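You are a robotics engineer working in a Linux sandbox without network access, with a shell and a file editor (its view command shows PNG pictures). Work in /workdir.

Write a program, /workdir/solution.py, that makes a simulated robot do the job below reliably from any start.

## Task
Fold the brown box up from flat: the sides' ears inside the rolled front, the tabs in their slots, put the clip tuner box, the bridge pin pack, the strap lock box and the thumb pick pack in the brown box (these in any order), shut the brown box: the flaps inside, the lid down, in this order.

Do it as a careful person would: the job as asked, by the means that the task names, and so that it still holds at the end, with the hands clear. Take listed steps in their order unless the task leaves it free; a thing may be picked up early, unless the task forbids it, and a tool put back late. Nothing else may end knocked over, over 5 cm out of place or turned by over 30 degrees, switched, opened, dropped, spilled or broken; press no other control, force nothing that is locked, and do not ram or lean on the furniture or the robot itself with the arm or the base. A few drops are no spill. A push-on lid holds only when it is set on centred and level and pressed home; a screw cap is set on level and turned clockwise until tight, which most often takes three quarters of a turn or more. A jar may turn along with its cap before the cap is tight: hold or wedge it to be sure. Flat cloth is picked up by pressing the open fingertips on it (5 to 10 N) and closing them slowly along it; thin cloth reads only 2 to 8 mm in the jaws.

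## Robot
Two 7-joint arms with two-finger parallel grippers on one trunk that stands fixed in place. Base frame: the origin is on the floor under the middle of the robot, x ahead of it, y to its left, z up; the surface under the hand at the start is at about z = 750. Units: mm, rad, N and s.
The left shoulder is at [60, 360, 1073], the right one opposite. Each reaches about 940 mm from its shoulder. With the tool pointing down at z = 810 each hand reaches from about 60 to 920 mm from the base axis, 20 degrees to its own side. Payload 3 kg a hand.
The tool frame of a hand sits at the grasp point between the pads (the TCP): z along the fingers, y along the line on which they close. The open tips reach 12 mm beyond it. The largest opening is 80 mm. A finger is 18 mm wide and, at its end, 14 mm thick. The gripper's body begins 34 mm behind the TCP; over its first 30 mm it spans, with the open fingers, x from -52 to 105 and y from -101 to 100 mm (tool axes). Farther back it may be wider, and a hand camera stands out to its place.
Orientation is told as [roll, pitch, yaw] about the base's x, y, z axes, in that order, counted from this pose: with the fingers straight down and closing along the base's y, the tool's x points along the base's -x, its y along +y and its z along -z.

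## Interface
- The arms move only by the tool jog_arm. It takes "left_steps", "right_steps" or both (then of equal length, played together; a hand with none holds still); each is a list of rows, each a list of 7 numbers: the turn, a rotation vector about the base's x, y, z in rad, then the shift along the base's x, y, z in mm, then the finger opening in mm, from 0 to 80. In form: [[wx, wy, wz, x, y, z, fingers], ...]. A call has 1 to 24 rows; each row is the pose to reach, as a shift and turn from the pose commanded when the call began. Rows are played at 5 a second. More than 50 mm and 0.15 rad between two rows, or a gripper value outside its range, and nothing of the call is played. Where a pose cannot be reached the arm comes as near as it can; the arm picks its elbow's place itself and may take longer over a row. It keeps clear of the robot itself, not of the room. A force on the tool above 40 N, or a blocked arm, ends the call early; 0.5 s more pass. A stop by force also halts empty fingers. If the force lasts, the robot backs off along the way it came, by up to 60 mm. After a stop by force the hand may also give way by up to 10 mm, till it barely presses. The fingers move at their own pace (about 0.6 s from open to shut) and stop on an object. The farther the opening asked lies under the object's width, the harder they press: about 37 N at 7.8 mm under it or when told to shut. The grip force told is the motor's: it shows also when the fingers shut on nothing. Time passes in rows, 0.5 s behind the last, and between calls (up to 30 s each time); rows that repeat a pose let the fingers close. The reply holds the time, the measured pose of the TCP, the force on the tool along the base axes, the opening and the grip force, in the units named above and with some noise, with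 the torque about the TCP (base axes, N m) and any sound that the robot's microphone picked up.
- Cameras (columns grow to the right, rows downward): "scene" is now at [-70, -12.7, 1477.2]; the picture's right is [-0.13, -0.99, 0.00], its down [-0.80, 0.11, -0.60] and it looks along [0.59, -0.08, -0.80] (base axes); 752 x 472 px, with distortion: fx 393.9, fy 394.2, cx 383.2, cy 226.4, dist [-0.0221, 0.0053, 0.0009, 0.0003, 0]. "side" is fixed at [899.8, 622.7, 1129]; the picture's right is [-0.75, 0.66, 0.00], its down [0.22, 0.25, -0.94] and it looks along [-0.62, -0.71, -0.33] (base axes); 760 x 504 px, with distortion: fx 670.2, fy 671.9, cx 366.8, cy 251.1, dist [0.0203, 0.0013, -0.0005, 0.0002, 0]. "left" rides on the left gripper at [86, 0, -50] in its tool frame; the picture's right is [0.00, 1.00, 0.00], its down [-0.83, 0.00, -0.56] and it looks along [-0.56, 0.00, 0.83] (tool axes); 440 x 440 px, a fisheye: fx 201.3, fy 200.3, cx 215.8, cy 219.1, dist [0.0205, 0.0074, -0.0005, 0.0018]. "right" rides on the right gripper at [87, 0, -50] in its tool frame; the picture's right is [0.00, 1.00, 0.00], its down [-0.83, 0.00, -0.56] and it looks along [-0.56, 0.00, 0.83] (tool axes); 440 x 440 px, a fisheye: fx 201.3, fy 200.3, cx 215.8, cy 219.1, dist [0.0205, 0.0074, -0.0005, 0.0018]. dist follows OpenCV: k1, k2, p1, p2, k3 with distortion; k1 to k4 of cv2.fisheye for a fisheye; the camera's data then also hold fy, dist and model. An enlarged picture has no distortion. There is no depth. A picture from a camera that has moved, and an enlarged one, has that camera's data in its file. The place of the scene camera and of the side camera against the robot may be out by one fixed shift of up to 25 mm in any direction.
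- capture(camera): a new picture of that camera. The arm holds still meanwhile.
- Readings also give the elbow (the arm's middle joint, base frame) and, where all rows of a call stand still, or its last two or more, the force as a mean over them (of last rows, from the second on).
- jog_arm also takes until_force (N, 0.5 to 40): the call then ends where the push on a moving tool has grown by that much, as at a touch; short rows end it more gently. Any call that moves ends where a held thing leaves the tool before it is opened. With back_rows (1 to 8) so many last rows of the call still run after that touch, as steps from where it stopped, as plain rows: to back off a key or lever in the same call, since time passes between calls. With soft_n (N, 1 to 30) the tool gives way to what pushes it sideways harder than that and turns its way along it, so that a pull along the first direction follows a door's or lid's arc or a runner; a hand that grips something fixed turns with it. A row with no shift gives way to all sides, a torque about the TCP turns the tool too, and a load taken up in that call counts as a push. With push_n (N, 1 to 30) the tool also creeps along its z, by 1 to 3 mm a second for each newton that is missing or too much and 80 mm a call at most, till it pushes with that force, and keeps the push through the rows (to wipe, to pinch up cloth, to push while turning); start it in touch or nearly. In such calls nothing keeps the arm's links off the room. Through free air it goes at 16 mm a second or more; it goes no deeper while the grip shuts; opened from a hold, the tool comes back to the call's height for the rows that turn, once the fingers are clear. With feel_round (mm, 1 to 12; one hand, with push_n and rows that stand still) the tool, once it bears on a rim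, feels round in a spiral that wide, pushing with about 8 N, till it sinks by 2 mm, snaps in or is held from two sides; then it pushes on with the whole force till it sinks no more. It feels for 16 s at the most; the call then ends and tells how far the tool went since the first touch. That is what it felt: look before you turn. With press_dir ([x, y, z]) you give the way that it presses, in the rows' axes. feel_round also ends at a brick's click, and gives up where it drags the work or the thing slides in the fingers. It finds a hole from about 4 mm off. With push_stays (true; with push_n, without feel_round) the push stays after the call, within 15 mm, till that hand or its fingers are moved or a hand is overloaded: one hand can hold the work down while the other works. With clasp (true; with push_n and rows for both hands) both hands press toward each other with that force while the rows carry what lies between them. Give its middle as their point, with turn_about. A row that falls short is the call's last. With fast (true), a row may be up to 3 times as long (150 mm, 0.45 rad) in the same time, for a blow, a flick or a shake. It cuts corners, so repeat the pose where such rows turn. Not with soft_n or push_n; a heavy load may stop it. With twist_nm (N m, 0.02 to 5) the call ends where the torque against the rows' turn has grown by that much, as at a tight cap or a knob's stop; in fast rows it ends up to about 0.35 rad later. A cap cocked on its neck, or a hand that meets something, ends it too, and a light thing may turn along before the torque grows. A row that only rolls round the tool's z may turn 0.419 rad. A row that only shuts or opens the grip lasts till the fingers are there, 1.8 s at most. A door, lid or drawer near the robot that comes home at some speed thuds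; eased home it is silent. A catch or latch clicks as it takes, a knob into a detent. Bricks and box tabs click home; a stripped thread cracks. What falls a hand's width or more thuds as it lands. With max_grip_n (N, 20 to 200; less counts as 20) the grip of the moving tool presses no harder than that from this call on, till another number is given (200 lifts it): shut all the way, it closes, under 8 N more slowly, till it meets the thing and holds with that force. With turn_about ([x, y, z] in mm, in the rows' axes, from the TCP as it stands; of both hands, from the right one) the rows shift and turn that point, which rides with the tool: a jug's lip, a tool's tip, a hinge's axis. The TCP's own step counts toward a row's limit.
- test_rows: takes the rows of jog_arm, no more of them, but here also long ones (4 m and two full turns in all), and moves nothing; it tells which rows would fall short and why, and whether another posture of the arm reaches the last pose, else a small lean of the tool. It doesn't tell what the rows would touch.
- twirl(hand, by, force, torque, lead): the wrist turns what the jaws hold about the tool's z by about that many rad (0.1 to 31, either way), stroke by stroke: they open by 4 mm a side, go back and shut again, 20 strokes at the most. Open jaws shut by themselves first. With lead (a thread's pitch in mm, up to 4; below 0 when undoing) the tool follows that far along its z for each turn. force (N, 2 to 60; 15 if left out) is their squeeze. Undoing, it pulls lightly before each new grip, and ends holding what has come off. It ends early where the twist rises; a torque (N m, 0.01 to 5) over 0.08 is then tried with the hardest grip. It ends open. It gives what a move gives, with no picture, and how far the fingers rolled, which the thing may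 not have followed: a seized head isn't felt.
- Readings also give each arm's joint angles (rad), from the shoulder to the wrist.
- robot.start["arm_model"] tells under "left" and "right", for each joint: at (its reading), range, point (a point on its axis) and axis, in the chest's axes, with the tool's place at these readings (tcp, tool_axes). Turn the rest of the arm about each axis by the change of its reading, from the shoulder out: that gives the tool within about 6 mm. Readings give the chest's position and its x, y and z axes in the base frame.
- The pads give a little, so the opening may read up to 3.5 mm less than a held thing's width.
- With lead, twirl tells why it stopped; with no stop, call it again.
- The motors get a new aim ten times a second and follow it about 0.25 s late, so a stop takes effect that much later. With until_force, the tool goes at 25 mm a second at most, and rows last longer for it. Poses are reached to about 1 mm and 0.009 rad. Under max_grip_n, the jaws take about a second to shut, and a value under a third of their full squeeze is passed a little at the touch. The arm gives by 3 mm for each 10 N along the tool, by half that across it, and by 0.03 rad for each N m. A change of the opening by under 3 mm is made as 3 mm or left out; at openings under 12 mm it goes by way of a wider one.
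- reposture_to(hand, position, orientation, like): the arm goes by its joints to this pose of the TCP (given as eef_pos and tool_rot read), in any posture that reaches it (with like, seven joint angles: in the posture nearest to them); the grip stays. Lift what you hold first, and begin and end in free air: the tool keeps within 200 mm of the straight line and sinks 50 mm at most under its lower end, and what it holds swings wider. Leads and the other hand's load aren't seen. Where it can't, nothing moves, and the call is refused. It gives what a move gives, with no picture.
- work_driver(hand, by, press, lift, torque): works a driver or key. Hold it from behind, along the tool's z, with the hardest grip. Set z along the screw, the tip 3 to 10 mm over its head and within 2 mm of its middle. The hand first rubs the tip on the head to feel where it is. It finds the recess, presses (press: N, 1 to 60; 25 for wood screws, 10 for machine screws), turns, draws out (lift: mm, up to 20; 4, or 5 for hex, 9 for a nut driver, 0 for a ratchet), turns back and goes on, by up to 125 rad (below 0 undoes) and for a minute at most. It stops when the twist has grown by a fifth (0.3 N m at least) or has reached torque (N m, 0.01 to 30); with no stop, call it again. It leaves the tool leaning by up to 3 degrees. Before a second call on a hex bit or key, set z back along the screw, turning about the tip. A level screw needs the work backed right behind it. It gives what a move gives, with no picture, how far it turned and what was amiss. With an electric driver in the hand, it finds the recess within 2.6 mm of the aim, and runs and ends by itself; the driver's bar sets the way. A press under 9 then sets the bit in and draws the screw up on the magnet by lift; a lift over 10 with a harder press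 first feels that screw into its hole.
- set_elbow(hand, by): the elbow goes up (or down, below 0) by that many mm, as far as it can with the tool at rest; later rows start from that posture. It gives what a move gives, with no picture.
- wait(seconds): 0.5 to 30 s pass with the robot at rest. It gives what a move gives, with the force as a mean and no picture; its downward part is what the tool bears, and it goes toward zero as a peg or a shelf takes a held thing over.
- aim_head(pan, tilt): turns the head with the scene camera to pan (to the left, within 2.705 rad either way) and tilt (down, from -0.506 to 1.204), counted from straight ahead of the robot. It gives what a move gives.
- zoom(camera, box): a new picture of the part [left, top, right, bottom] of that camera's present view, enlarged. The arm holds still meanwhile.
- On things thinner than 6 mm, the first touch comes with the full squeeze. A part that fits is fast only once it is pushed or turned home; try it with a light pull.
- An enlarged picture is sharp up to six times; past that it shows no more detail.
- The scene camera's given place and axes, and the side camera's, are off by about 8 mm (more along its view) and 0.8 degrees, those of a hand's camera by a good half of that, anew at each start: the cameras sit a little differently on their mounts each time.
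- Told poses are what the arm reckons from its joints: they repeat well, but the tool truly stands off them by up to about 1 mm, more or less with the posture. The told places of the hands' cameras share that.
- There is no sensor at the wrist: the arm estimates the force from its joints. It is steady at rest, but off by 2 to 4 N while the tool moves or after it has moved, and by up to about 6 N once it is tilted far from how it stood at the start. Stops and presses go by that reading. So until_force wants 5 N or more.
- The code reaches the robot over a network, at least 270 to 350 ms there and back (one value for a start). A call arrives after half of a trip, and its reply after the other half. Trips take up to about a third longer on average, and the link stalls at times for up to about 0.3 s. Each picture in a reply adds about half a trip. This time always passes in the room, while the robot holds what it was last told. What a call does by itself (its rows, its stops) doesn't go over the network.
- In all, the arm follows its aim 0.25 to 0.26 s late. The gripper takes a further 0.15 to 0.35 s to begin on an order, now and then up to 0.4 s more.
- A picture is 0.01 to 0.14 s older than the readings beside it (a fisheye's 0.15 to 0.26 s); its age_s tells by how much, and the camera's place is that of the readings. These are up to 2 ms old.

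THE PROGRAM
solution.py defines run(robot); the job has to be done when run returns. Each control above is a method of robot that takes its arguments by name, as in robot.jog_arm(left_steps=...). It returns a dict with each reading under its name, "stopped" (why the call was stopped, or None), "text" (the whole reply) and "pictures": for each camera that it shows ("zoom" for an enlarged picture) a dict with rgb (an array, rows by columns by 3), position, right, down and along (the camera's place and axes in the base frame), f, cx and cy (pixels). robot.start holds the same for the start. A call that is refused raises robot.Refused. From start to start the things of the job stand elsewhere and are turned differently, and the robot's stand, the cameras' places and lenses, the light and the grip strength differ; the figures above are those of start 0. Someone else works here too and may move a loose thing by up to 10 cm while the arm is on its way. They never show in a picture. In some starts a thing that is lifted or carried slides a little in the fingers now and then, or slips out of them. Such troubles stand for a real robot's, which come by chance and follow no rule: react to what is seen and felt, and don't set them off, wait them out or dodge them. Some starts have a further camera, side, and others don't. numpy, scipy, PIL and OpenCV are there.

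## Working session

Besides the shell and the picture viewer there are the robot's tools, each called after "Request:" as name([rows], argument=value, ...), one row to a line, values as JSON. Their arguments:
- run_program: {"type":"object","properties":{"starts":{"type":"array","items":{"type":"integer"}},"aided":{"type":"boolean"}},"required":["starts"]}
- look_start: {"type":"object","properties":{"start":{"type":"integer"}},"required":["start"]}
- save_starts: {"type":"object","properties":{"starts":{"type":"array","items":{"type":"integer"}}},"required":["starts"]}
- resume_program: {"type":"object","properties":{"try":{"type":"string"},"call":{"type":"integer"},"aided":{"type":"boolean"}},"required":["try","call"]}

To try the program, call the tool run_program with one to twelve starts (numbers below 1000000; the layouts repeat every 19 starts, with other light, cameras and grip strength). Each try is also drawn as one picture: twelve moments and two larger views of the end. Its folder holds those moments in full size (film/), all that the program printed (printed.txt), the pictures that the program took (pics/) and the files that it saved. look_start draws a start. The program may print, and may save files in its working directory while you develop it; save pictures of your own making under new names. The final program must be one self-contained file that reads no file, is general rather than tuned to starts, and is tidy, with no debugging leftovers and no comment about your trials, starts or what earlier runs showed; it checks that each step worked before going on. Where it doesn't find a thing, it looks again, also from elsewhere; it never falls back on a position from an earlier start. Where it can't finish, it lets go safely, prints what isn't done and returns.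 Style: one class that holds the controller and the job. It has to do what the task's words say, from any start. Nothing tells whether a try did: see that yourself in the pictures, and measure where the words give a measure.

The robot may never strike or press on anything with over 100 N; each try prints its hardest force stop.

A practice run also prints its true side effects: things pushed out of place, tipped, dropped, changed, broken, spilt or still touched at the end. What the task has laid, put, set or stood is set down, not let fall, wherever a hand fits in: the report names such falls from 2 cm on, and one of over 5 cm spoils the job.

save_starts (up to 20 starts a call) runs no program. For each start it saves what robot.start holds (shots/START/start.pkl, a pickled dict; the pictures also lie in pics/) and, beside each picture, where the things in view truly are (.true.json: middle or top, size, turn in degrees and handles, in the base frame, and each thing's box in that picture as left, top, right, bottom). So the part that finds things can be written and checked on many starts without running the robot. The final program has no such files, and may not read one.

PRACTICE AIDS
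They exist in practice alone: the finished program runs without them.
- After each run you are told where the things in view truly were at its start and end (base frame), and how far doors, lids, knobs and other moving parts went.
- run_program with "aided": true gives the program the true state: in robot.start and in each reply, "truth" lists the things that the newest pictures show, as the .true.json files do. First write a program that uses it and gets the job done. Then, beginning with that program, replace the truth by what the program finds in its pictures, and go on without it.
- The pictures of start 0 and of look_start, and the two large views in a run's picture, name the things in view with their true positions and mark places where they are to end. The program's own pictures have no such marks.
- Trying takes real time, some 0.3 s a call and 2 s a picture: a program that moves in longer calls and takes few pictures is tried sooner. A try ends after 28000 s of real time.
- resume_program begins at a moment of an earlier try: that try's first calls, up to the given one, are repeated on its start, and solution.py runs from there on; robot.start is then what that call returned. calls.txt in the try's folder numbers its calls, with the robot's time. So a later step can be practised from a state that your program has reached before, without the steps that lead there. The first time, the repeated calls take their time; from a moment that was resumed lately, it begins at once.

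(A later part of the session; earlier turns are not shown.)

```bash
cd /workdir/fin && ls -la && wc -l geo.py see.py pose.py job.py dev.py && cat mk.sh
```

```text
total 264
drwxr-xr-x  3 agent agent  4096 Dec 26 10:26 .
drwxr-xr-x 12 agent agent  4096 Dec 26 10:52 ..
-rw-r--r--  1 agent agent 72140 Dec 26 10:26 P.py
-rw-r--r--  1 agent agent  8512 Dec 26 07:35 dev.py
-rw-r--r--  1 agent agent  4481 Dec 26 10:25 geo.py
-rw-r--r--  1 agent agent 42061 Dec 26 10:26 job.py
-rw-r--r--  1 agent agent  2361 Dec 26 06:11 kb.py
-rw-r--r--  1 agent agent  2233 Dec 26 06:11 kc.py
-rw-r--r--  1 agent agent  1746 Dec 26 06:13 kd.py
-rw-r--r--  1 agent agent  1364 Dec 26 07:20 ke.py
-rw-r--r--  1 agent agent   568 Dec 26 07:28 kf.py
-rw-r--r--  1 agent agent   908 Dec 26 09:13 kg.py
-rw-r--r--  1 agent agent   411 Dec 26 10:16 kh.py
-rw-r--r--  1 agent agent  2107 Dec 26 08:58 kmap.py
-rw-r--r--  1 agent agent  1451 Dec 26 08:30 krec.py
-rw-r--r--  1 agent agent  8620 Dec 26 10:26 ksim.py
-rwxr-xr-x  1 agent agent   359 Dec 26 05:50 mk.sh
drwxr-xr-x  2 agent agent  4096 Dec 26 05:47 old
-rw-r--r--  1 agent agent  9804 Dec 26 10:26 pose.py
-rw-r--r--  1 agent agent  1453 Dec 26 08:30 probe.py
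-rw-r--r--  1 agent agent   780 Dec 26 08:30 pshow.py
-rw-r--r--  1 agent agent 15794 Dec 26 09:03 see.py
-rw-r--r--  1 agent agent  1847 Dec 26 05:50 show.py
-rw-r--r--  1 agent agent  1880 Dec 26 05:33 t3.py
-rw-r--r--  1 agent agent   815 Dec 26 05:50 t5.py
-rw-r--r--  1 agent agent  1562 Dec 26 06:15 t6.py
-rw-r--r--  1 agent agent  1231 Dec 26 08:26 t7.py
-rw-r--r--  1 agent agent  1483 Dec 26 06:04 x1.py
-rw-r--r--  1 agent agent   714 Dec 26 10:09 x2.py
  103 geo.py
  311 see.py
  234 pose.py
  753 job.py
  160 dev.py
 1561 total
#!/bin/bash
# mk.sh            -> final program;  mk.sh dev ["python lines"] -> with the logging subclass
cd /workdir/fin; cat geo.py see.py pose.py job.py > P.py
if [ "$1" = dev ]; then (cat P.py dev.py; echo "$2") > ../solution.py; else cp P.py ../solution.py; fi
python3 -c "import ast;ast.parse(open('/workdir/solution.py').read())"; wc -l ../solution.py
```

```bash
cd /workdir/fin && cat geo.py see.py
```

```text
"""Folds a mailer box up from flat, packs four small goods into it and shuts it.

Box frame: origin under the middle of the box's floor, +y toward the lid, +x away from
the robot ("far"), z up from the bench.  Lengths are in mm, angles in degrees.
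A pose is (position of the TCP, tool axes, finger opening).
"""
from contextlib import suppress
from functools import partial

import cv2
import numpy as np
from scipy.spatial.transform import Rotation

LEFT, RIGHT = HANDS = ('left', 'right')
FAR, BACK, NEAR, FRONT = 0, 90, 180, -90        # bearings in the box frame
DOWN = np.diag([-1., 1., -1.])                  # tool axes with the fingers straight down
UP = np.array([0., 0., 1.])

# The blank: hinge lines, panel depths and half the thickness of the board.
SIDE_X, WING_X, EAR_Y = 68.6, 64.5, 88.2
FRONT_Y, TOP_Y, INNER_Y, BACK_Y, LID_Y, FLAP_Y = -91.7, -141.6, -148.5, 91.7, 141.6, 314.5
SIDE_D, WING_D, HALF = 49.4, 40.5, 1.4

BENCH_Z = 750
SHOULDER = {LEFT: (60, 360), RIGHT: (60, -360)}
# Joint angles with both elbows swung to the left, so that the wrists can lean every way.
POSTURE = {LEFT: [-1.82, 1.05, 1.79, 2.63, -1.12, 1.22, -.77], RIGHT: [-1, -.8, 1.36, 2.58, .96, 1.04, -1.9]}
ELBOW_OUT = [1.9, -.9, -1.5, 2.45, -1, 1.07, -.6]  # the right arm, swung away from the lid and the left arm

# Where a hand's shut fingertips can stand against the far outline of the flat blank.
CONTACTS = {LEFT: ((71.3, 336), (120.7, 280), (120.7, 235), (120.7, 192), (131.8, 120)),
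            RIGHT: ((80.8, -162), (131.8, -115), (133.3, -70))}

# name: (length, width, height), colour against white, size along y in the box, place in the box
GOODS = {
    'clip tuner box': ((62, 45, 18), (-.24, -.31), 45, (-22.5, -31.5)),
    'bridge pin pack': ((55, 36, 16), (0, .02), 55, (35.5, -26.5)),
    'thumb pick pack': ((50, 40, 17), (-.22, .12), 50, (-33, 36.5)),
    'strap lock box': ((56, 42, 18), (.48, .02), 42, (25, 42)),
}

# Colours as log ratios (red/green, green/blue), and how far each camera may sit off its told place.
WOOD, GLARE_FROM_WOOD, CARD_FROM_WOOD, WHITE_FROM_CARD = (.46, .31), (-.15, -.17), (-.28, -.02), (-.15, -.26)
CAMERA_ERROR = {'scene': np.array([16, 16, 18, .8, .8, .8]),
                LEFT: np.array([4, 4, 7, .5, .5, .5]), RIGHT: np.array([4, 4, 7, .5, .5, .5])}


def mirrored(half):
    return half + [(-x, y) for x, y in half[::-1]]


# name: (parent, point on the hinge, hinge axis, outline when flat)
PANELS = {
    'floor': (None, (0, 0), (1, 0), mirrored([(SIDE_X, FRONT_Y), (SIDE_X, BACK_Y)])),
    'front': ('floor', (0, FRONT_Y), (-1, 0), mirrored([(69, TOP_Y), (69, FRONT_Y)])),
    'top': ('front', (0, TOP_Y), (-1, 0), mirrored([(67, INNER_Y), (67, TOP_Y)])),
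    'inner': ('top', (0, INNER_Y), (-1, 0), mirrored(
        [(20, -197), (22, -200.5), (53, -200.5), (55, -197), (63, -197), (66, INNER_Y)])),
    'back': ('floor', (0, BACK_Y), (1, 0), mirrored([(68, BACK_Y), (68, LID_Y)])),
    'lid': ('back', (0, LID_Y), (1, 0), mirrored([(WING_X, LID_Y), (WING_X, FLAP_Y)])),
    'flap': ('lid', (0, FLAP_Y), (1, 0), mirrored([(59, FLAP_Y), (47.5, 356)])),
}
for name, g in (('far', 1), ('near', -1)):
    PANELS[name + ' side'] = ('floor', (g * SIDE_X, 0), (0, -g), [
        (g * x, y) for x, y in ((SIDE_X, -88), (118, -88), (118, 88), (SIDE_X, 88))])
    PANELS[name + ' wing'] = ('lid', (g * WING_X, 0), (0, -g), [
        (g * x, y) for x, y in ((WING_X, 147.6), (73, 149.6), (82, 155.6), (89.6, 164.2), (98, 178),
                                (105.4, 193.6), (105.4, 291.2), (WING_X, 307.8))])
    for end, f, tip in ((' front ear', -1, 149), (' back ear', 1, 145.5)):
        PANELS[name + end] = (name + ' side', (0, f * EAR_Y), (f, 0), [
            (g * x, f * y) for x, y in ((71.5, EAR_Y), (116.5, EAR_Y), (116.5, tip - 20),
                                        (106.5, tip), (71.5, tip))])

ROLLED = dict.fromkeys(('front', 'top', 'inner', 'near side', 'far side', 'near front ear', 'far front ear'), 90)
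SHUT = {'back': 90, 'lid': 91, 'flap': 89}


def vec(*values):
    return np.array(values, float)


def cos_sin(angle):
    return np.cos(np.radians(angle)), np.sin(np.radians(angle))


def rot(rotvec):
    return cv2.Rodrigues(np.asarray(rotvec, float))[0]


def rotvec(matrix):
    return Rotation.from_matrix(matrix).as_rotvec()


def rx(angle):
    return rot((np.radians(angle), 0, 0))


def ry(angle):
    return rot((0, np.radians(angle), 0))


def rz(angle):
    return rot((0, 0, np.radians(angle)))


# ---------------------------------------------------------------- the model of the box

def border(outline, step):
    """Points along an outline, each with the direction of its edge and the panel's normal."""
    corners = np.array([(x, y, HALF) for x, y in outline])
    rows = []
    for a, b in zip(corners, np.roll(corners, -1, 0)):
        length = np.linalg.norm(b - a)
        count = max(1, round(length / step))
        rows += [(a + (b - a) * (i + .5) / count, (b - a) / length, UP) for i in range(count)]
    return np.array(rows)


def polygon(outline):
    """An outline with extra corners, so that it bends with a fisheye's picture."""
    corners = np.array([(x, y, HALF) for x, y in outline])
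    return np.concatenate([np.linspace(a, b, 1 + int(np.linalg.norm(b - a) / 25), endpoint=False)
                           for a, b in zip(corners, np.roll(corners, -1, 0))])


BORDERS = {name: border(panel[3], 6) for name, panel in PANELS.items()}
POLYGONS = {name: polygon(panel[3]) for name, panel in PANELS.items()}


def panel_frames(box):
    """For each panel the turn and shift that take it from flat to its place in the base frame.

    A box is a dict of x, y, yaw and the angles of the panels that are folded.
    """
    frames = {None: (rz(box['yaw']), vec(box['x'], box['y'], BENCH_Z))}
    for name, (parent, point, axis, _) in PANELS.items():
        turn = rot(np.radians(box.get(name, 0)) * vec(*axis, 0))
        axes, shift = frames[parent]
        point = vec(*point, HALF)
        frames[name] = axes @ turn, shift + axes @ (point - turn @ point)
    return frames


def box_borders(box):
    """Places, edge directions and normals of the border points of all panels."""
    frames = panel_frames(box)
    rows = np.concatenate([points @ frames[name][0].T + (frames[name][1], (0, 0, 0), (0, 0, 0))
                           for name, points in BORDERS.items()])
    return np.moveaxis(rows, 1, 0)


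def box_polygons(box):
    frames = panel_frames(box)
    return [points @ frames[name][0].T + frames[name][1] for name, points in POLYGONS.items()]


def to_base(frame, points):
    return np.asarray(points, float) @ rz(frame['yaw']).T + (frame['x'], frame['y'], BENCH_Z)


def to_frame(frame, points):
    return (np.asarray(points, float) - (frame['x'], frame['y'], BENCH_Z)) @ rz(frame['yaw'])


def rectangle(x0, x1, y0, y1, z=0):
    return vec((x0, y0, z), (x1, y0, z), (x1, y1, z), (x0, y1, z))


def good_corners(name, place, z=0):
    length, width, _ = GOODS[name][0]
    return to_base(place, rectangle(-length / 2, length / 2, -width / 2, width / 2, z))


# ---------------------------------------------------------------- pictures

def project(view, points):
    """Pixels at which a picture shows points of the base frame."""
    x, y, z = np.moveaxis((points - view['position']) @ view['axes'], -1, 0)
    if view.get('model') == 'fisheye':
        r = np.hypot(x, y) + 1e-9
        t = np.arctan2(r, z)
        k = t * np.polyval([*view['dist'][::-1], 1], t * t) / r
        u, v = x * k, y * k
    else:
        u, v = x / np.maximum(z, 1), y / np.maximum(z, 1)
        if view.get('model') == 'radial':
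            k1, k2, p1, p2, k3 = view['dist']
            r2 = np.minimum(u * u + v * v, 4)
            k = 1 + r2 * (k1 + r2 * (k2 + r2 * k3))
            u, v = (u * k + 2 * p1 * u * v + p2 * (r2 + 2 * u * u),
                    v * k + p1 * (r2 + 2 * v * v) + 2 * p2 * u * v)
    return np.stack([view['cx'] + view['f'] * u, view['cy'] + view.get('fy', view['f']) * v], -1)


def sample(image, pixels):
    values = cv2.remap(image, pixels.reshape(len(pixels), -1, 2).astype(np.float32), None, cv2.INTER_LINEAR)
    return values.reshape(pixels.shape[:-1] + image.shape[2:])


def paint(shape, polygons):
    mask = np.zeros(shape[:2], np.uint8)
    for corners in polygons:
        cv2.fillPoly(mask, [np.clip(corners * 16, -1e5, 1e5).round().astype(np.int32)], 1, shift=4)
    return mask.astype(np.float32)


def chroma(rgb):
    """Log ratios red/green and green/blue, which shade leaves nearly unchanged."""
    logs = np.log(rgb + 3)
    return logs[..., :2] - logs[..., 1:]


def likeness(colours, colour, limit=.25):
    return np.clip(1.2 * (1 - np.linalg.norm(colours - colour, axis=-1) / limit), 0, 1).astype(np.float32)


def commonest(colours, guess, radius):
    """The middle of the cluster of colours next to the guess."""
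    for limit in (radius, radius * .7, radius * .5):
        near = colours[np.linalg.norm(colours - guess, axis=1) < limit]
        if len(near) > 100:
            guess = np.median(near, 0)
    return vec(*guess)


def make_view(camera, picture, card=None):
    """A picture with its camera, and maps of where it shows board, bench or something else."""
    view = {key: picture[key] for key in ('f', 'fy', 'cx', 'cy', 'model', 'dist') if key in picture}
    rgb = cv2.GaussianBlur(picture['rgb'].astype(np.float32), (0, 0), .7)
    rows, columns = np.indices(rgb.shape[:2])
    seen = np.ones(rgb.shape[:2], bool)
    if camera in HANDS:
        seen = ((np.hypot(columns - view['cx'], rows - view['cy']) < .475 * len(rgb))
                & (rows < view['cy'] + .65 * view['f']))
    colours, lit = chroma(rgb), seen & (rgb.max(2) > 30)
    some = colours[::2, ::2][lit[::2, ::2]]
    if card is None:
        card = commonest(some, commonest(some, WOOD, .2) + CARD_FROM_WOOD, .09)
    wood = card - CARD_FROM_WOOD
    tones = np.vstack([np.linspace(card, wood, 6), np.linspace(wood + (.05, 0), wood + GLARE_FROM_WOOD, 5)])
    gaps = np.array([np.hypot(*np.moveaxis(colours - tone, -1, 0)) for tone in tones])
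    other = np.clip(gaps.min(0) / .12 - .75, 0, 1)
    view.update(camera=camera, position=vec(*picture['position']), rgb=rgb, colour=card,
                axes=np.array([picture['right'], picture['down'], picture['along']], float).T,
                card=likeness(colours, card) * lit, wood=((1 - other) * (gaps.argmin(0) > 2) * lit).astype(np.float32),
                other=(other * seen).astype(np.float32), seen=seen.astype(np.float32))
    view['light'] = np.average(rgb.mean(2), weights=view['wood'] + 1e-6)
    view['cloth'] = ((colours[..., 1] > card[1] + .5) & lit).astype(np.float32)
    return view


def corrected(view, error):
    """The view with its camera shifted and turned in its own axes."""
    return {**view, 'position': view['position'] + view['axes'] @ error[:3],
            'axes': view['axes'] @ rot(np.radians(error[3:]))}


def board_map(view):
    """Positive where a view shows board, negative where it surely does not."""
    return np.where(view['card'] > .5, view['card'], -view['wood'] - view['other'] / 4)


def grid(frame, xs, ys, z=0):
    """Points of a level plane in the base frame; rows go along the frame's y, columns along its x."""
    x, y = np.meshgrid(xs, ys)
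    return to_base(frame, np.stack([x, y, np.full(x.shape, z)], -1))


def box_mask(view, box):
    return paint(view['seen'].shape, [project(view, points) for points in box_polygons(box)])


def search_box(views, box, reach, turn, step=5):
    """The place, within reach and turn of the given one, at which the box covers most board."""
    ticks = np.arange(-reach - 380, reach + 381, step)
    ground = grid(box, ticks, ticks)
    best = -np.inf, box
    maps = [sample(board_map(view), project(view, ground)) for view in views]
    for yaw in np.arange(-turn, turn + 1, 3):
        score = 0
        for view, board in zip(views, maps):
            shadows = [points + (points - view['position']) * ((points[:, 2:] - BENCH_Z) / (view['position'][2] - points[:, 2:]))
                       for points in box_polygons({**box, 'yaw': box['yaw'] + yaw})]
            size = 2 * (380 // step) + 1
            shape = paint((size, size), [to_frame(box, points)[:, :2] / step + size // 2 for points in shadows])
            score = score + cv2.matchTemplate(board, 2 * shape - cv2.dilate(shape, np.ones((7, 7))), cv2.TM_CCORR)
        _, top, _, (column, row) = cv2.minMaxLoc(score)
        if top > best[0]:
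            x, y, _ = to_base(box, (column * step - reach, row * step - reach, 0))
            best = top, {**box, 'x': x, 'y': y, 'yaw': box['yaw'] + yaw}
    return best[1]


def likeliest(views, box, changes):
    """The box with that change by which it covers most board and least bench; earlier ones go first."""
    maps = [board_map(view) for view in views]
    scores = [sum(np.sum(box_mask(view, {**box, **change}) * board) for view, board in zip(views, maps)) - 3 * i
              for i, change in enumerate(changes)]
    return {**box, **changes[np.argmax(scores)]}


def match_edges(view, box, reach):
    """Pairs the box's outline with edges between board and bench within reach mm of it."""
    place, along, normal = box_borders(box)
    mask, pixels = box_mask(view, box), project(view, place)
    tangent = project(view, place + along) - pixels
    across = tangent[:, ::-1] * (1, -1) / (np.linalg.norm(tangent, axis=1, keepdims=True) + 1e-9)
    ahead, behind = sample(mask, pixels + 2.5 * across), sample(mask, pixels - 2.5 * across)
    across *= np.where(ahead < behind, 1, -1)[:, None]
    face = HALF * np.sign(np.sum((project(view, place + normal) - pixels) * across, 1, keepdims=True))
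    pixels = project(view, place + face * normal)
    span = np.clip(reach * view['f'] / np.linalg.norm(place - view['position'], axis=1), 1.5, 25)[:, None]
    steps = np.arange(-np.ceil(span.max()) - 3, np.ceil(span.max()) + 3.1, .5)
    lines = pixels[:, None] + steps[:, None] * across[:, None]
    drop = cv2.filter2D(sample(view['card'], lines), -1, vec(.5, 1, 1, 1, .5, 0, -.5, -1, -1, -1, -.5)[None] / 4)
    best = np.argmax(drop * (1 - .3 * np.abs(steps) / span) * (np.abs(steps) <= span), 1)
    low, peak, high = (drop[np.arange(len(best)), np.clip(best + k, 0, len(steps) - 1)] for k in (-1, 0, 1))
    offset = steps[best] + np.clip(.25 * (high - low) / np.maximum(2 * peak - low - high, 1e-3), -.5, .5)
    edges = pixels + offset[:, None] * across
    outline = (np.minimum(ahead, behind) < .05) & (np.maximum(ahead, behind) > .9)
    plain = np.minimum(*[sample(view['card'] + view['wood'], pixels + k * across) for k in (3, -3)]) > .6
    found = np.flatnonzero(outline & (peak > .3) & (sample(view['wood'], edges + 3 * across) > .6))
    return found, face[found], edges[found], across[found], np.sum(outline & plain)


def fit_box(views, box, names, cameras=(), reaches=(14, 9, 6, 4, 3, 3)):
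    """Fits the named values of the box, and corrections of the named cameras, to the views.

    Gives the box, the corrections and the share of the visible outline that agrees.
    """
    def unpack(values):
        errors = dict(zip(cameras, values[len(names):].reshape(-1, 6)))
        return ({**box, **dict(zip(names, values))}, errors,
                [corrected(view, errors.get(view['camera'], np.zeros(6))) for view in views])

    def misses(values):
        guess, _, seen = unpack(values)
        place, _, normal = box_borders(guess)
        return np.concatenate([np.sum((project(view, place[i] + face * normal[i]) - edges) * across, 1)
                               for view, (i, face, edges, across, _) in zip(seen, matches)])

    start = values = np.concatenate([[box.get(name, 0) for name in names], np.zeros(6 * len(cameras))])
    prior = np.concatenate([np.full(len(names), 15), *[CAMERA_ERROR[name] for name in cameras]]) ** -2.
    for reach in reaches:
        guess, _, seen = unpack(values)
        matches = [match_edges(view, guess, reach) for view in seen]
        miss, step = misses(values), np.zeros(len(values))
        slopes = np.array([misses(values + unit / 10) - miss for unit in np.eye(len(values))]).T * 10
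        for scale in (reach / 2, reach / 3, reach / 4, reach / 4):
            weighted = slopes.T / (2 + 2 * ((miss + slopes @ step) / scale) ** 2) ** 2
            step = -np.linalg.solve(weighted @ slopes + np.diag(prior), weighted @ miss + prior * (values - start))
        values = values + step
    agreeing = np.sum(np.abs(miss + slopes @ step) < 1.5)
    return *unpack(values)[:2], agreeing / max(60, sum(match[4] for match in matches))


def find_edge(views, box):
    """The bench's front edge: a frame on it, beside the box, with x pointing into the bench."""
    def scan(frame, yaws, xs):
        found = []
        for yaw in yaws:
            turned = {**frame, 'yaw': frame['yaw'] + yaw}
            points, rise = grid(turned, xs, np.arange(-280, 600, 8)), 0
            for view in views:
                pixels = project(view, points)
                wood, known = sample(view['wood'], pixels), sample(view['seen'] - view['card'], pixels) > .5
                gap = round(3 / (xs[1] - xs[0])) + 1
                rise = rise + np.sum((wood[:, gap:] - wood[:, :-gap]) * known[:, gap:] * known[:, :-gap], 0)
            rise = np.convolve(rise, (1, 1, 1), 'same')
            x, y, _ = to_base(turned, ((xs[rise.argmax()] + xs[rise.argmax() + gap]) / 2, 0, 0))
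            found.append((rise.max(), {**turned, 'x': x, 'y': y}))
        return max(found, key=lambda pair: pair[0])

    _, edge = scan(box, np.arange(-45, 46), np.arange(-400, 40, 4))
    return scan(edge, np.arange(-1.5, 1.6, .25), np.arange(-14, 15))


def off_colour(tints, name, palest, deepest):
    """How far colours against white are from the shades of one of the goods."""
    colour = vec(*GOODS[name][1])
    return np.linalg.norm(tints - np.clip(tints @ colour / (colour @ colour), palest, deepest)[..., None] * colour, axis=-1)


def find_good(view, name, around, reach, step=2.5, turns=range(0, 180, 6)):
    """The best match for one of the goods lying within reach of a point: its score and its place."""
    height = GOODS[name][0][2]
    frame, half = {'x': around[0], 'y': around[1], 'yaw': 0}, round(62 / step)
    ticks = np.arange(-half - round(reach / step), half + round(reach / step) + 1) * step
    pixels = project(view, grid(frame, ticks, ticks, height))
    other, seen, rgb = (sample(view[key], pixels) for key in ('other', 'seen', 'rgb'))
    white = view['colour'] + WHITE_FROM_CARD
    other = other * np.clip(2 - off_colour(chroma(rgb) - white, name, 0, 4) / .25, 0, 1).astype(np.float32)
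    other = cv2.morphologyEx(other, cv2.MORPH_CLOSE, np.ones((round(6 / step) | 1,) * 2))
    mean = cv2.blur(rgb, (round(30 / step) | 1,) * 2)[half:-half, half:-half]
    off = {key: off_colour(chroma(mean) - white, key, .55, 1.2) for key in GOODS}
    doubt = (3 * np.maximum(off[name] - .12, 0) + 5 * (off[name] - np.min([*off.values()], 0))
             + np.maximum(1.25 - mean.mean(2) / view['light'], 0))
    sight = view['position'] - to_base(frame, (0, 0, 0))
    foot = np.clip(sight[:2] * height / sight[2], -18, 18)
    best = -np.inf, None
    for yaw in turns:
        top = (good_corners(name, {'x': 0, 'y': 0, 'yaw': yaw})[:, :2]).astype(np.float32)
        hull = cv2.convexHull(np.vstack([top, top + foot.astype(np.float32)]))[:, 0]
        shape = cv2.resize(paint((8 * half + 4,) * 2, [hull * 4 / step + 4 * half + 1.5]), None, fx=.25, fy=.25,
                           interpolation=cv2.INTER_AREA)
        ring = cv2.dilate(shape, np.ones((2 * round(7 / step) + 1,) * 2)) - shape
        rim = shape - cv2.erode(shape, np.ones((2 * round(7 / step) + 1,) * 2))
        kernel = (rim / rim.sum() + shape / shape.sum()) / 2 - ring / ring.sum()
        _, score, _, (column, row) = cv2.minMaxLoc(cv2.matchTemplate(other + (1 - seen) / 2, kernel, cv2.TM_CCORR) - doubt)
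        if score > best[0]:
            best = score, {'x': around[0] + ticks[half + column], 'y': around[1] + ticks[half + row], 'yaw': yaw}
    if step > 1:
        return find_good(view, name, (best[1]['x'], best[1]['y']), 14, 1, best[1]['yaw'] + np.arange(-12, 13, 1.5))
    return best
```

```bash
cd /workdir/fin && cat pose.py dev.py
```

```text
# ---------------------------------------------------------------- poses of a hand

def tool(yaw=0, lean=0, toward=0):
    """Tool axes: fingers down and turned by yaw, the hand's body then leaned toward a bearing."""
    return rz(toward) @ ry(lean) @ rz(yaw - toward) @ DOWN


def facing(out, lean):
    """Tool axes with the camera and the lean toward a bearing, and the fingers spread across it."""
    return tool(out + 180, lean, out)


def yaw_and_lean(hand, axes):
    """Tool axes as a yaw within the wrist's range and a lean as a rotation vector."""
    axis = np.cross(-UP, axes[:, 2])
    lean = axis * np.arctan2(np.linalg.norm(axis), -axes[2, 2]) / (np.linalg.norm(axis) + 1e-12)
    upright, lowest = rot(-lean) @ axes @ DOWN, -115 if hand == RIGHT else -255
    return (np.degrees(np.arctan2(upright[1, 0], upright[0, 0])) - lowest) % 360 + lowest, lean


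def at(point, axes, spot, opening):
    """The pose that puts a spot of the tool at a point."""
    return vec(*point) - axes @ spot, axes, opening


def tips(x, y, out, lean, opening, z):
    """The pose with the fingertips over a point and their lowest edge at height z."""
    return at((x, y, z + 7 * cos_sin(lean)[1]), facing(out, lean), (0, 0, 12), opening)


def pressing(pin):
    """Poses that pin board to the bench with about 20 N; pin gives the pose for a height."""
    return [pin(2 * HALF + z) for z in (12, 4, 1, -3.6, -7.2, -7.2)]


def against(hinge, out, angle, depth, lean, opening, overlap=14, bite=3.5, floor=2.5, flip=False):
    """The pose with the fingers' sides on the outer face of a panel that rises at an angle.

    The tips reach past the panel's edge by overlap, press in by bite and stay above floor.
    With flip, the camera is on the panel's side of the hand.
    """
    outward, (c, s), (cl, sl) = vec(*cos_sin(out), 0), cos_sin(angle), cos_sin(lean)
    along, normal = c * outward + s * UP, s * outward - c * UP
    finger, across = sl * outward + cl * UP, cl * outward - sl * UP
    if angle < 90 - lean:
        point = hinge + depth * along + HALF * normal - overlap * finger - bite * outward / cl
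    else:
        point = hinge + (depth - overlap) * along + (HALF - bite + max(0, -15 * across @ normal)) * normal
    point = point + finger * max(0, floor - (point + 16 * across)[2]) / cl
    return at(point, tool(out if flip else out + 180, lean, out), (8.8 if flip else -8.8, 0, 12), opening)


def shifted(pose, x=0, y=0, z=0):
    return pose[0] + (x, y, z), *pose[1:]


def opened(pose, opening):
    return *pose[:2], opening


def hinged(pose, y, angle, z=HALF):
    """The pose turned about a hinge that runs along x."""
    return (0, y, z) + rx(angle) @ (pose[0] - (0, y, z)), rx(angle) @ pose[1], pose[2]


def in_base(frame, pose):
    return to_base(frame, pose[0]), rz(frame['yaw']) @ pose[1], pose[2]


def in_frame(frame, pose):
    return to_frame(frame, pose[0]), rz(-frame['yaw']) @ pose[1], pose[2]


def arc(first, last, step=13):
    return np.linspace(first, last, int(np.ceil(abs(last - first) / step)) + 1)


FRONT_GRIP = vec(0, -88.3, 32), tool(), 0
SIDE_GRIP = vec(69.5, -60, 40), facing(FRONT, 30), 0


def roomy(hand, frame, pose):
    """The pose, moved away from the robot if the arm would be cramped there."""
    x, y, _ = to_frame(frame, (*SHOULDER[hand], 0)) - pose[0]
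    return shifted(pose, max(0, x + np.sqrt(max(0, 340 ** 2 - y ** 2))))


def home(hand, frame):
    """The pose from which a hand looks at the box from its own end."""
    if hand == RIGHT:
        return roomy(hand, frame, tips(40, -190, FRONT, 0, 80, 180))
    return roomy(hand, frame, tips(40, 390 - 2 * max(0, reach_to(hand, frame, 40, 390) - 730), BACK, 0, 80, 180))


def waypoint(hand, frame, pose):
    """An upright pose between a hand's home and a pose, clear of the other hand's way."""
    (x, y, z), axes, opening = pose
    if hand == RIGHT:
        x, y = .6 * vec(x, y) + .4 * home(hand, frame)[0][:2]
    else:
        x, y = x + 25 * np.sign(x), min(y + 170, home(hand, frame)[0][1])
    return roomy(hand, frame, (vec(x, y, max(z, 120) + 20), tool(yaw_and_lean(hand, axes)[0]), opening))


def on_flap(pose, flap, lid, pull=0):
    """A pose on the flat flap, carried along as the flap folds and as the lid rises and is pulled outward."""
    return hinged(shifted(hinged(pose, FLAP_Y, flap), y=pull), BACK_Y, lid)


def flap_grip(opening=0, back=0):
    return vec(0, FLAP_Y + 27 + back, HALF), rx(-90) @ tool(), opening


def on_lid(angle, distance, out=0):
    """A point of the lid, at a distance from its hinge, when it has swung up by an angle."""
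    wall, along = vec(0, *cos_sin(min(90, .68 * angle))), vec(0, *cos_sin(angle))
    return (0, BACK_Y, HALF) + (LID_Y - BACK_Y) * wall + distance * along + out * vec(0, along[2], -along[1])


def on_top(angle, lean, distance=71):
    """The pose with one fingertip on the back of the lid, the other one behind it."""
    out = HALF + max(0, 15.3 * cos_sin(180 - angle - lean)[1])
    return at(on_lid(angle, distance, out), tool(0, lean, BACK), (0, -40, 12), 80)


# ---------------------------------------------------------------- room on the bench

def frame_at(frame, x, y, yaw=0):
    x, y, _ = to_base(frame, (x, y, 0))
    return {'x': x, 'y': y, 'yaw': frame['yaw'] + yaw}


def place_in(frame, other):
    """Where one frame lies in another: x, y and yaw."""
    return *to_frame(frame, (other['x'], other['y'], 0))[:2], other['yaw'] - frame['yaw']


def reach_to(hand, frame, x=0, y=0):
    return np.linalg.norm(to_base(frame, (x, y, 0))[:2] - SHOULDER[hand])


def swept(frames):
    """Points of the flat blank at each of its places."""
    points = np.vstack([*[points[::2, 0] for points in BORDERS.values()], np.linspace((0, -90, 0), (0, 310, 0), 12)])
    return np.concatenate([to_base(frame, points) for frame in frames])


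def with_room(frame):
    """Places of the blank that together cover the room which the fingers need round it."""
    return [frame_at(frame, x, y) for x in (-25, 0, 25) for y in (-15, 15)]


def meets(points, frame, length, width):
    """Whether one of the points lies in a rectangle round a frame."""
    return np.any(np.all(np.abs(to_frame(frame, points)[:, :2]) < (length / 2, width / 2), 1))


def beside_blank(hand, contact, gap, z):
    """The pose with the fingertips a gap off their contact on the outline of the flat blank."""
    return tips(contact[0] + gap * np.sign(contact[0]), contact[1], FRONT if hand == RIGHT else BACK, 0, 0, z)


def behind_blank(shift, gap, z):
    """The pose with two fingertips on the end of the flat blank from which it is shifted lengthwise."""
    return tips(0, -209.3 - gap, FRONT, 0, 60, z) if shift > 0 else tips(0, 364.8 + gap, BACK, 0, 60, z)


def fingertips(frame, pose):
    place, axes, opening = pose
    ys = opening / 2 + vec(0, 8, 16)
    return to_base(frame, place + vec(*[(x, y, 12) for x in (-9, 9) for y in (*ys, *-ys)]) @ axes.T)


def hooking_range(edge):
    """How far from the bench's edge the box may lie for a finger to get under its near side, clear of the robot's stand."""
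    return np.clip(307 - edge['x'], 80, 95), 102


def slide_plan(box, edge):
    """The blank's places as it is pushed sideways to the edge, and the pairs of contacts that can do it.

    Friction acts as if at y = 55 with a radius of gyration of 150.
    """
    def side(force):
        return 1 if force > -1400 else -1

    x, y, yaw = place_in(edge, frame_at(box, 0, 55))
    push, twist = (x + 1 - np.mean(hooking_range(edge))) / cos_sin(yaw / 2)[0], np.radians(yaw) * 150 ** 2
    dx, dy = push * vec(*cos_sin(yaw / 2))
    frames = [frame_at(frame_at(edge, x - k * dx, y - k * dy, (1 - k) * yaw), 0, -55) for k in np.linspace(0, 1, 6)]
    return frames, [{LEFT: (left[0] * side((55 - right[1]) * push - twist), left[1]),
                     RIGHT: (right[0] * side((left[1] - 55) * push + twist), right[1])}
                    for left in CONTACTS[LEFT] for right in CONTACTS[RIGHT]]


def work_place(box, edge):
    """The place near the blank's own at which both hands reach all of its panels."""
    def strain(frame):
        return sum(max(0, excess) ** 2 for excess in (
            reach_to(LEFT, frame, 40, 390) - 740, reach_to(RIGHT, frame, 0, 240) - 770, -110 - frame['y'],
            325 - reach_to(LEFT, frame, -77, 225), 297 - reach_to(RIGHT, frame, -115, -125),
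            345 - reach_to(RIGHT, frame, 0, -195)))

    y = place_in(edge, slide_plan(box, edge)[0][-1])[1]
    x = np.clip(405 + min(to_frame(edge, (*SHOULDER[hand], 0))[0] for hand in HANDS), 100, 160)
    return frame_at(edge, x, y + min(range(-200, 201, 10), key=lambda k: strain(frame_at(edge, x, y + k)) + 2 * abs(k)))


def needed_lean(hand, place):
    """How far a hand has to lean away from its shoulder to reach a place on the bench."""
    return 4 * round(np.interp(reach_to(hand, place), (235, 320, 755, 857), (28, 0, 0, -24)) / 4)


def outward_yaw(hand, place):
    return np.degrees(np.arctan2(place['y'] - SHOULDER[hand][1], place['x'] - SHOULDER[hand][0]))


def grips_on(name, good, yaw, lean):
    """The two frames on one of the goods, the one nearer to a yaw first, in which the fingers close along y."""
    length, width, _ = GOODS[name][0]
    quarters = sorted(range(-6, 7), key=lambda k: abs(good['yaw'] + 90 * k - yaw))[:2]
    return [{**good, 'yaw': good['yaw'] + 90 * k, 'lean': lean, 'across': (width, length)[k % 2],
             'along': (length, width)[k % 2]} for k in quarters]


def over_good(grip, z, opening):
    """In a grip frame, the pose that holds one of the goods at height z."""
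    return vec(0, 0, 19 + z), tool(0, grip['lean'], FAR), opening


def good_outline(name, good):
    return to_base(good, border(good_corners(name, {'x': 0, 'y': 0, 'yaw': 0})[:, :2], 6)[:, 0])


# ================================================================ development only
import glob, pickle, time, traceback, json
cv2.setNumThreads(1)
AB = lambda n: ''.join(w[0] if len(n.split()) > 1 else w[:2] for w in n.split())


def tname(n):
    n = n.replace('brown box ', '').replace('right ', 'far ').replace('left ', 'near ').replace('lid wing', 'wing')
    return {'front wall': 'front', 'wall top': 'top', 'inner wall': 'inner', 'back wall': 'back', 'lid flap': 'flap'}.get(n, n)


class Spy:
    def __init__(s, robot, job):
        s.r, s.job, s.start, s.Refused = robot, job, robot.start, robot.Refused

    def __getattr__(s, name):
        def call(**kw):
            try:
                r = getattr(s.r, name)(**kw)
            except s.Refused as e:
                s.job.log('  REFUSED', name, str(e)[:200]); raise
            s.job.saw(name, kw, r)
            return r
        return call


class Dev(BoxPacker):
    STOP = None; SHOTS = ()

    def __init__(s, robot):
        s.f = open('log.txt', 'w'); s.T = {}; s.fresh = set(); s.finished = []; s.hist = {}; s.now = 0; s.peak = {}; s.looks = []; s.pics = []; s.scams = {}; s.n = 0
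        start = robot.start
        if 'left_eef_pos' not in start: start = robot.start = robot.wait(seconds=.5)
        super().__init__(Spy(robot, s))
        s.saw('start', {}, start)
        if start['time_s'] > .6:
            key = (start['time_s'], *start['left_eef_pos'], *start['right_eef_pos'])
            for f in sorted(glob.glob('/workdir/runs/*/state.pkl'))[::-1]:
                try: H = pickle.load(open(f, 'rb'))
                except Exception: continue
                k = [k for k in H if np.abs(np.subtract(k, key)).max() < .6]
                if k:
                    s.__dict__.update(H[k[-1]]); s.log('resumed', f[-28:], s.finished[-1:]); s.views = [s.view(h) for h in HANDS]; break
            else: s.log('NO STATE')

    def log(s, *a):
        print(*[np.round(x, 1) if isinstance(x, (np.ndarray, float)) else x for x in a], file=s.f, flush=True)

    def saw(s, name, kw, r):
        s.now = r.get('time_s', s.now)
        for t in r.get('truth') or []:
            if r.get('pictures'): s.T[tname(t['name'])] = t; s.fresh.add(tname(t['name']))
        for c, p in (r.get('pictures') or {}).items():
            if c in HANDS: s.pics.append((c, {**p, 'rgb': cv2.imencode('.png', p['rgb'])[1]}))
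            elif c != 'zoom': s.scams[c] = {**p, 'rgb': np.zeros(p['rgb'].shape[:2] + (0,))}
        for h in HANDS:
            if h + '_ft_force' in r: s.peak[h] = max(s.peak.get(h, 0), np.linalg.norm(r[h + '_ft_force']))
        extra = [l[:170] for l in r['text'].split('\n') if 'out of reach' in l or l.startswith('heard')]
        if r.get('stopped') and not ('until_force' in kw and 'limit' not in r['stopped']): extra.append(r['stopped'][:90])
        if extra:
            where = [f.name + ':' + str(f.lineno) for f in traceback.extract_stack() if f.name not in ('call', 'saw', 'play', 'move', 'travel', 'logged')][-1]
            s.log('  !', s.now, where, *extra)
            if s.box and not extra[0].startswith('heard'): s.hands(r)

    def hands(s, r=None):
        r = r or s.reading
        s.log('    ', *[f"{h[0]}{np.round(to_frame(s.box, r[h + '_eef_pos'])).astype(int)} w{r[h + '_width']} F{np.round(rz(-s.box['yaw']) @ r[h + '_ft_force']).astype(int)} q{np.round(r[h + '_joint angles'], 1)}" for h in HANDS])

    def shot(s, name, p=(0, 60, 50), half=300):
        c = 'side' if 'side' in s.scams else 'scene'; cam = s.scams[c]; P = to_base(s.box, p)
        u, v = project({**cam, 'axes': np.array([cam['right'], cam['down'], cam['along']]).T}, P)
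        k = half * cam['f'] / np.linalg.norm(P - cam['position']); H, W = cam['rgb'].shape[:2]
        s.fresh = set()
        try: r = s.robot.zoom(camera=c, box=[int(max(0, u - k)), int(max(0, v - k * H / W)), int(min(W, u + k)), int(min(H, v + k * H / W))])
        except s.robot.Refused: return
        s.n += 1; cv2.imwrite(f'v_{s.n:02d}{name}.jpg', r['pictures']['zoom']['rgb'][:, :, ::-1])
        b = s.T.get('brown box')
        s.log('  shot', s.n, name, *[f"{AB(n)}={s.T[n]['now']:.0f}" for n in PANELS if n in s.fresh and 'now' in s.T[n]], b and np.round(to_frame(s.box, b['centre'])), b and b['yaw'] - round(s.box['yaw']))

    def move(s, *a, **k):
        super().move(*a, **k)
        who = traceback.extract_stack()[-2].name
        if who in s.SHOTS: s.shot(who[:9]); s.hands()

    def true_box(s):
        b = s.T.get('brown box')
        if not b or 'brown box' not in s.fresh: return None
        return {'x': b['centre'][0], 'y': b['centre'][1], 'yaw': b['yaw'], **{n: s.T[n]['now'] for n in PANELS if n in s.fresh and 'now' in s.T[n]}}

    def report(s, before, expected):
        t = s.true_box(); x, y, yaw = place_in(s.edge, s.box)
        o = [f'at({x:.0f},{s.box["y"]:.0f},{yaw:.1f})']
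        if before: o.append('moved(%.0f,%.0f,%.1f)' % place_in(before, s.box))
        if t: o.append('err(%.1f,%.1f,%.1f)' % place_in(t, s.box))
        o += [f"{AB(n)}={s.box.get(n, 0):.0f}" + (f"/{t[n]:.0f}" if t and n in t else '') for n in PANELS if n in expected or t and n in t and abs(t[n] - s.box.get(n, 0)) > 9]
        s.log('  look', s.now, *o, f'q{LAST[0]:.2f}', 'F%.0f,%.0f' % (s.peak[LEFT], s.peak[RIGHT])); s.peak = {h: 0 for h in HANDS}

    def look(s, expected):
        s.fresh = set(); before = dict(s.box)
        try: super().look(expected)
        finally:
            s.looks.append(dict(pics=s.pics[-2:], before=before, expected=expected, truth=s.true_box(), T=dict(s.T), errors=s.errors, card=s.card, box=dict(s.box))); s.pics = []
            pickle.dump(s.looks, open('looks.pkl', 'wb')); s.report(before, expected)

    def spot(s, name, views, around=None, reach=300):
        old = s.goods.get(name); ok = super().spot(name, views, around, reach); t = s.T.get(name); g = s.goods.get(name)
        e = t and g and (*place_in({'x': t['centre'][0], 'y': t['centre'][1], 'yaw': 0}, g)[:2], (g['yaw'] - t['yaw'] + 90) % 180 - 90)
        if around is not None or not ok and not old or ok and old and np.hypot(*place_in(old, g)[:2]) > 15 or e and name in s.fresh and np.hypot(*e[:2]) > 8:
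            s.log('  spot', AB(name), ok, reach, f'{BEST[0]:.2f}', g and 'at(%.0f,%.0f,%.0f)' % place_in(s.box, g), e and 'err(%.1f,%.1f,%.1f)' % e, '' if name in s.fresh else 'stale')
        BEST[0] = 0
        return ok

    def carry(s, name, grip, target, floor=0):
        if not floor: s.log('  park', AB(name), 'from(%.0f,%.0f,%.0f)' % place_in(s.box, grip), 'to(%.0f,%.0f,%.0f)' % place_in(s.box, target), 'lean%.0f' % grip['lean'])
        return super().carry(name, grip, target, floor)

    def push_sideways(s):
        s.log('  contacts', *s.contacts().values()); super().push_sideways()

    def survey(s):
        if s.work: return
        super().survey(); s.report(None, {})
        s.log('  edge', np.array(place_in({'x': 0, 'y': 0, 'yaw': s.edge['yaw']}, s.edge)[0]), float(s.edge['yaw']), 'work(%.0f,%.0f)' % (s.work['x'], s.work['y']), len(s.goods))
        s.mark('survey')

    def mark(s, what):
        s.finished.append(what); l = s.reading = s.robot.wait(seconds=.5)
        s.hist[(l['time_s'], *l['left_eef_pos'], *l['right_eef_pos'])] = pickle.loads(pickle.dumps({k: getattr(s, k) for k in ('aims', 'errors', 'box', 'edge', 'work', 'card', 'goods', 'clicks', 'posture', 'finished', 'T', 'scams')}))
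        pickle.dump(s.hist, open('state.pkl', 'wb')); s.log('MARK', l['time_s'], what)

    def achieve(s, what, done, step, expected=None, attempts=3):
        key = what + ' ' + ','.join(map(str, (expected or {}).values()))
        if 'clear' in what: key = None
        if key in s.finished or 'roll' in what and s.clicks: return
        def logged():
            try: step()
            except RuntimeError as e:
                s.log('  TROUBLE', str(e)[:80]); s.hands(); s.shot('trouble'); raise
        super().achieve(what, done, logged, expected, attempts)
        if key: s.mark(key)
        if s.STOP and s.STOP in what: raise SystemExit


LAST, BEST, _fit, _good = [0], [0], fit_box, find_good
def fit_box(*a, **k):
    r = _fit(*a, **k); LAST[0] = r[2]; return r
def find_good(*a, **k):
    r = _good(*a, **k); BEST[0] = max(BEST[0], r[0]); return r


def run(robot):
    job = Dev(robot)
    try: job.run()
    except SystemExit: pass
    except Exception: job.log(traceback.format_exc())
    if job.box: job.shot('end')
    job.log('END', job.now, round(time.process_time()))
```

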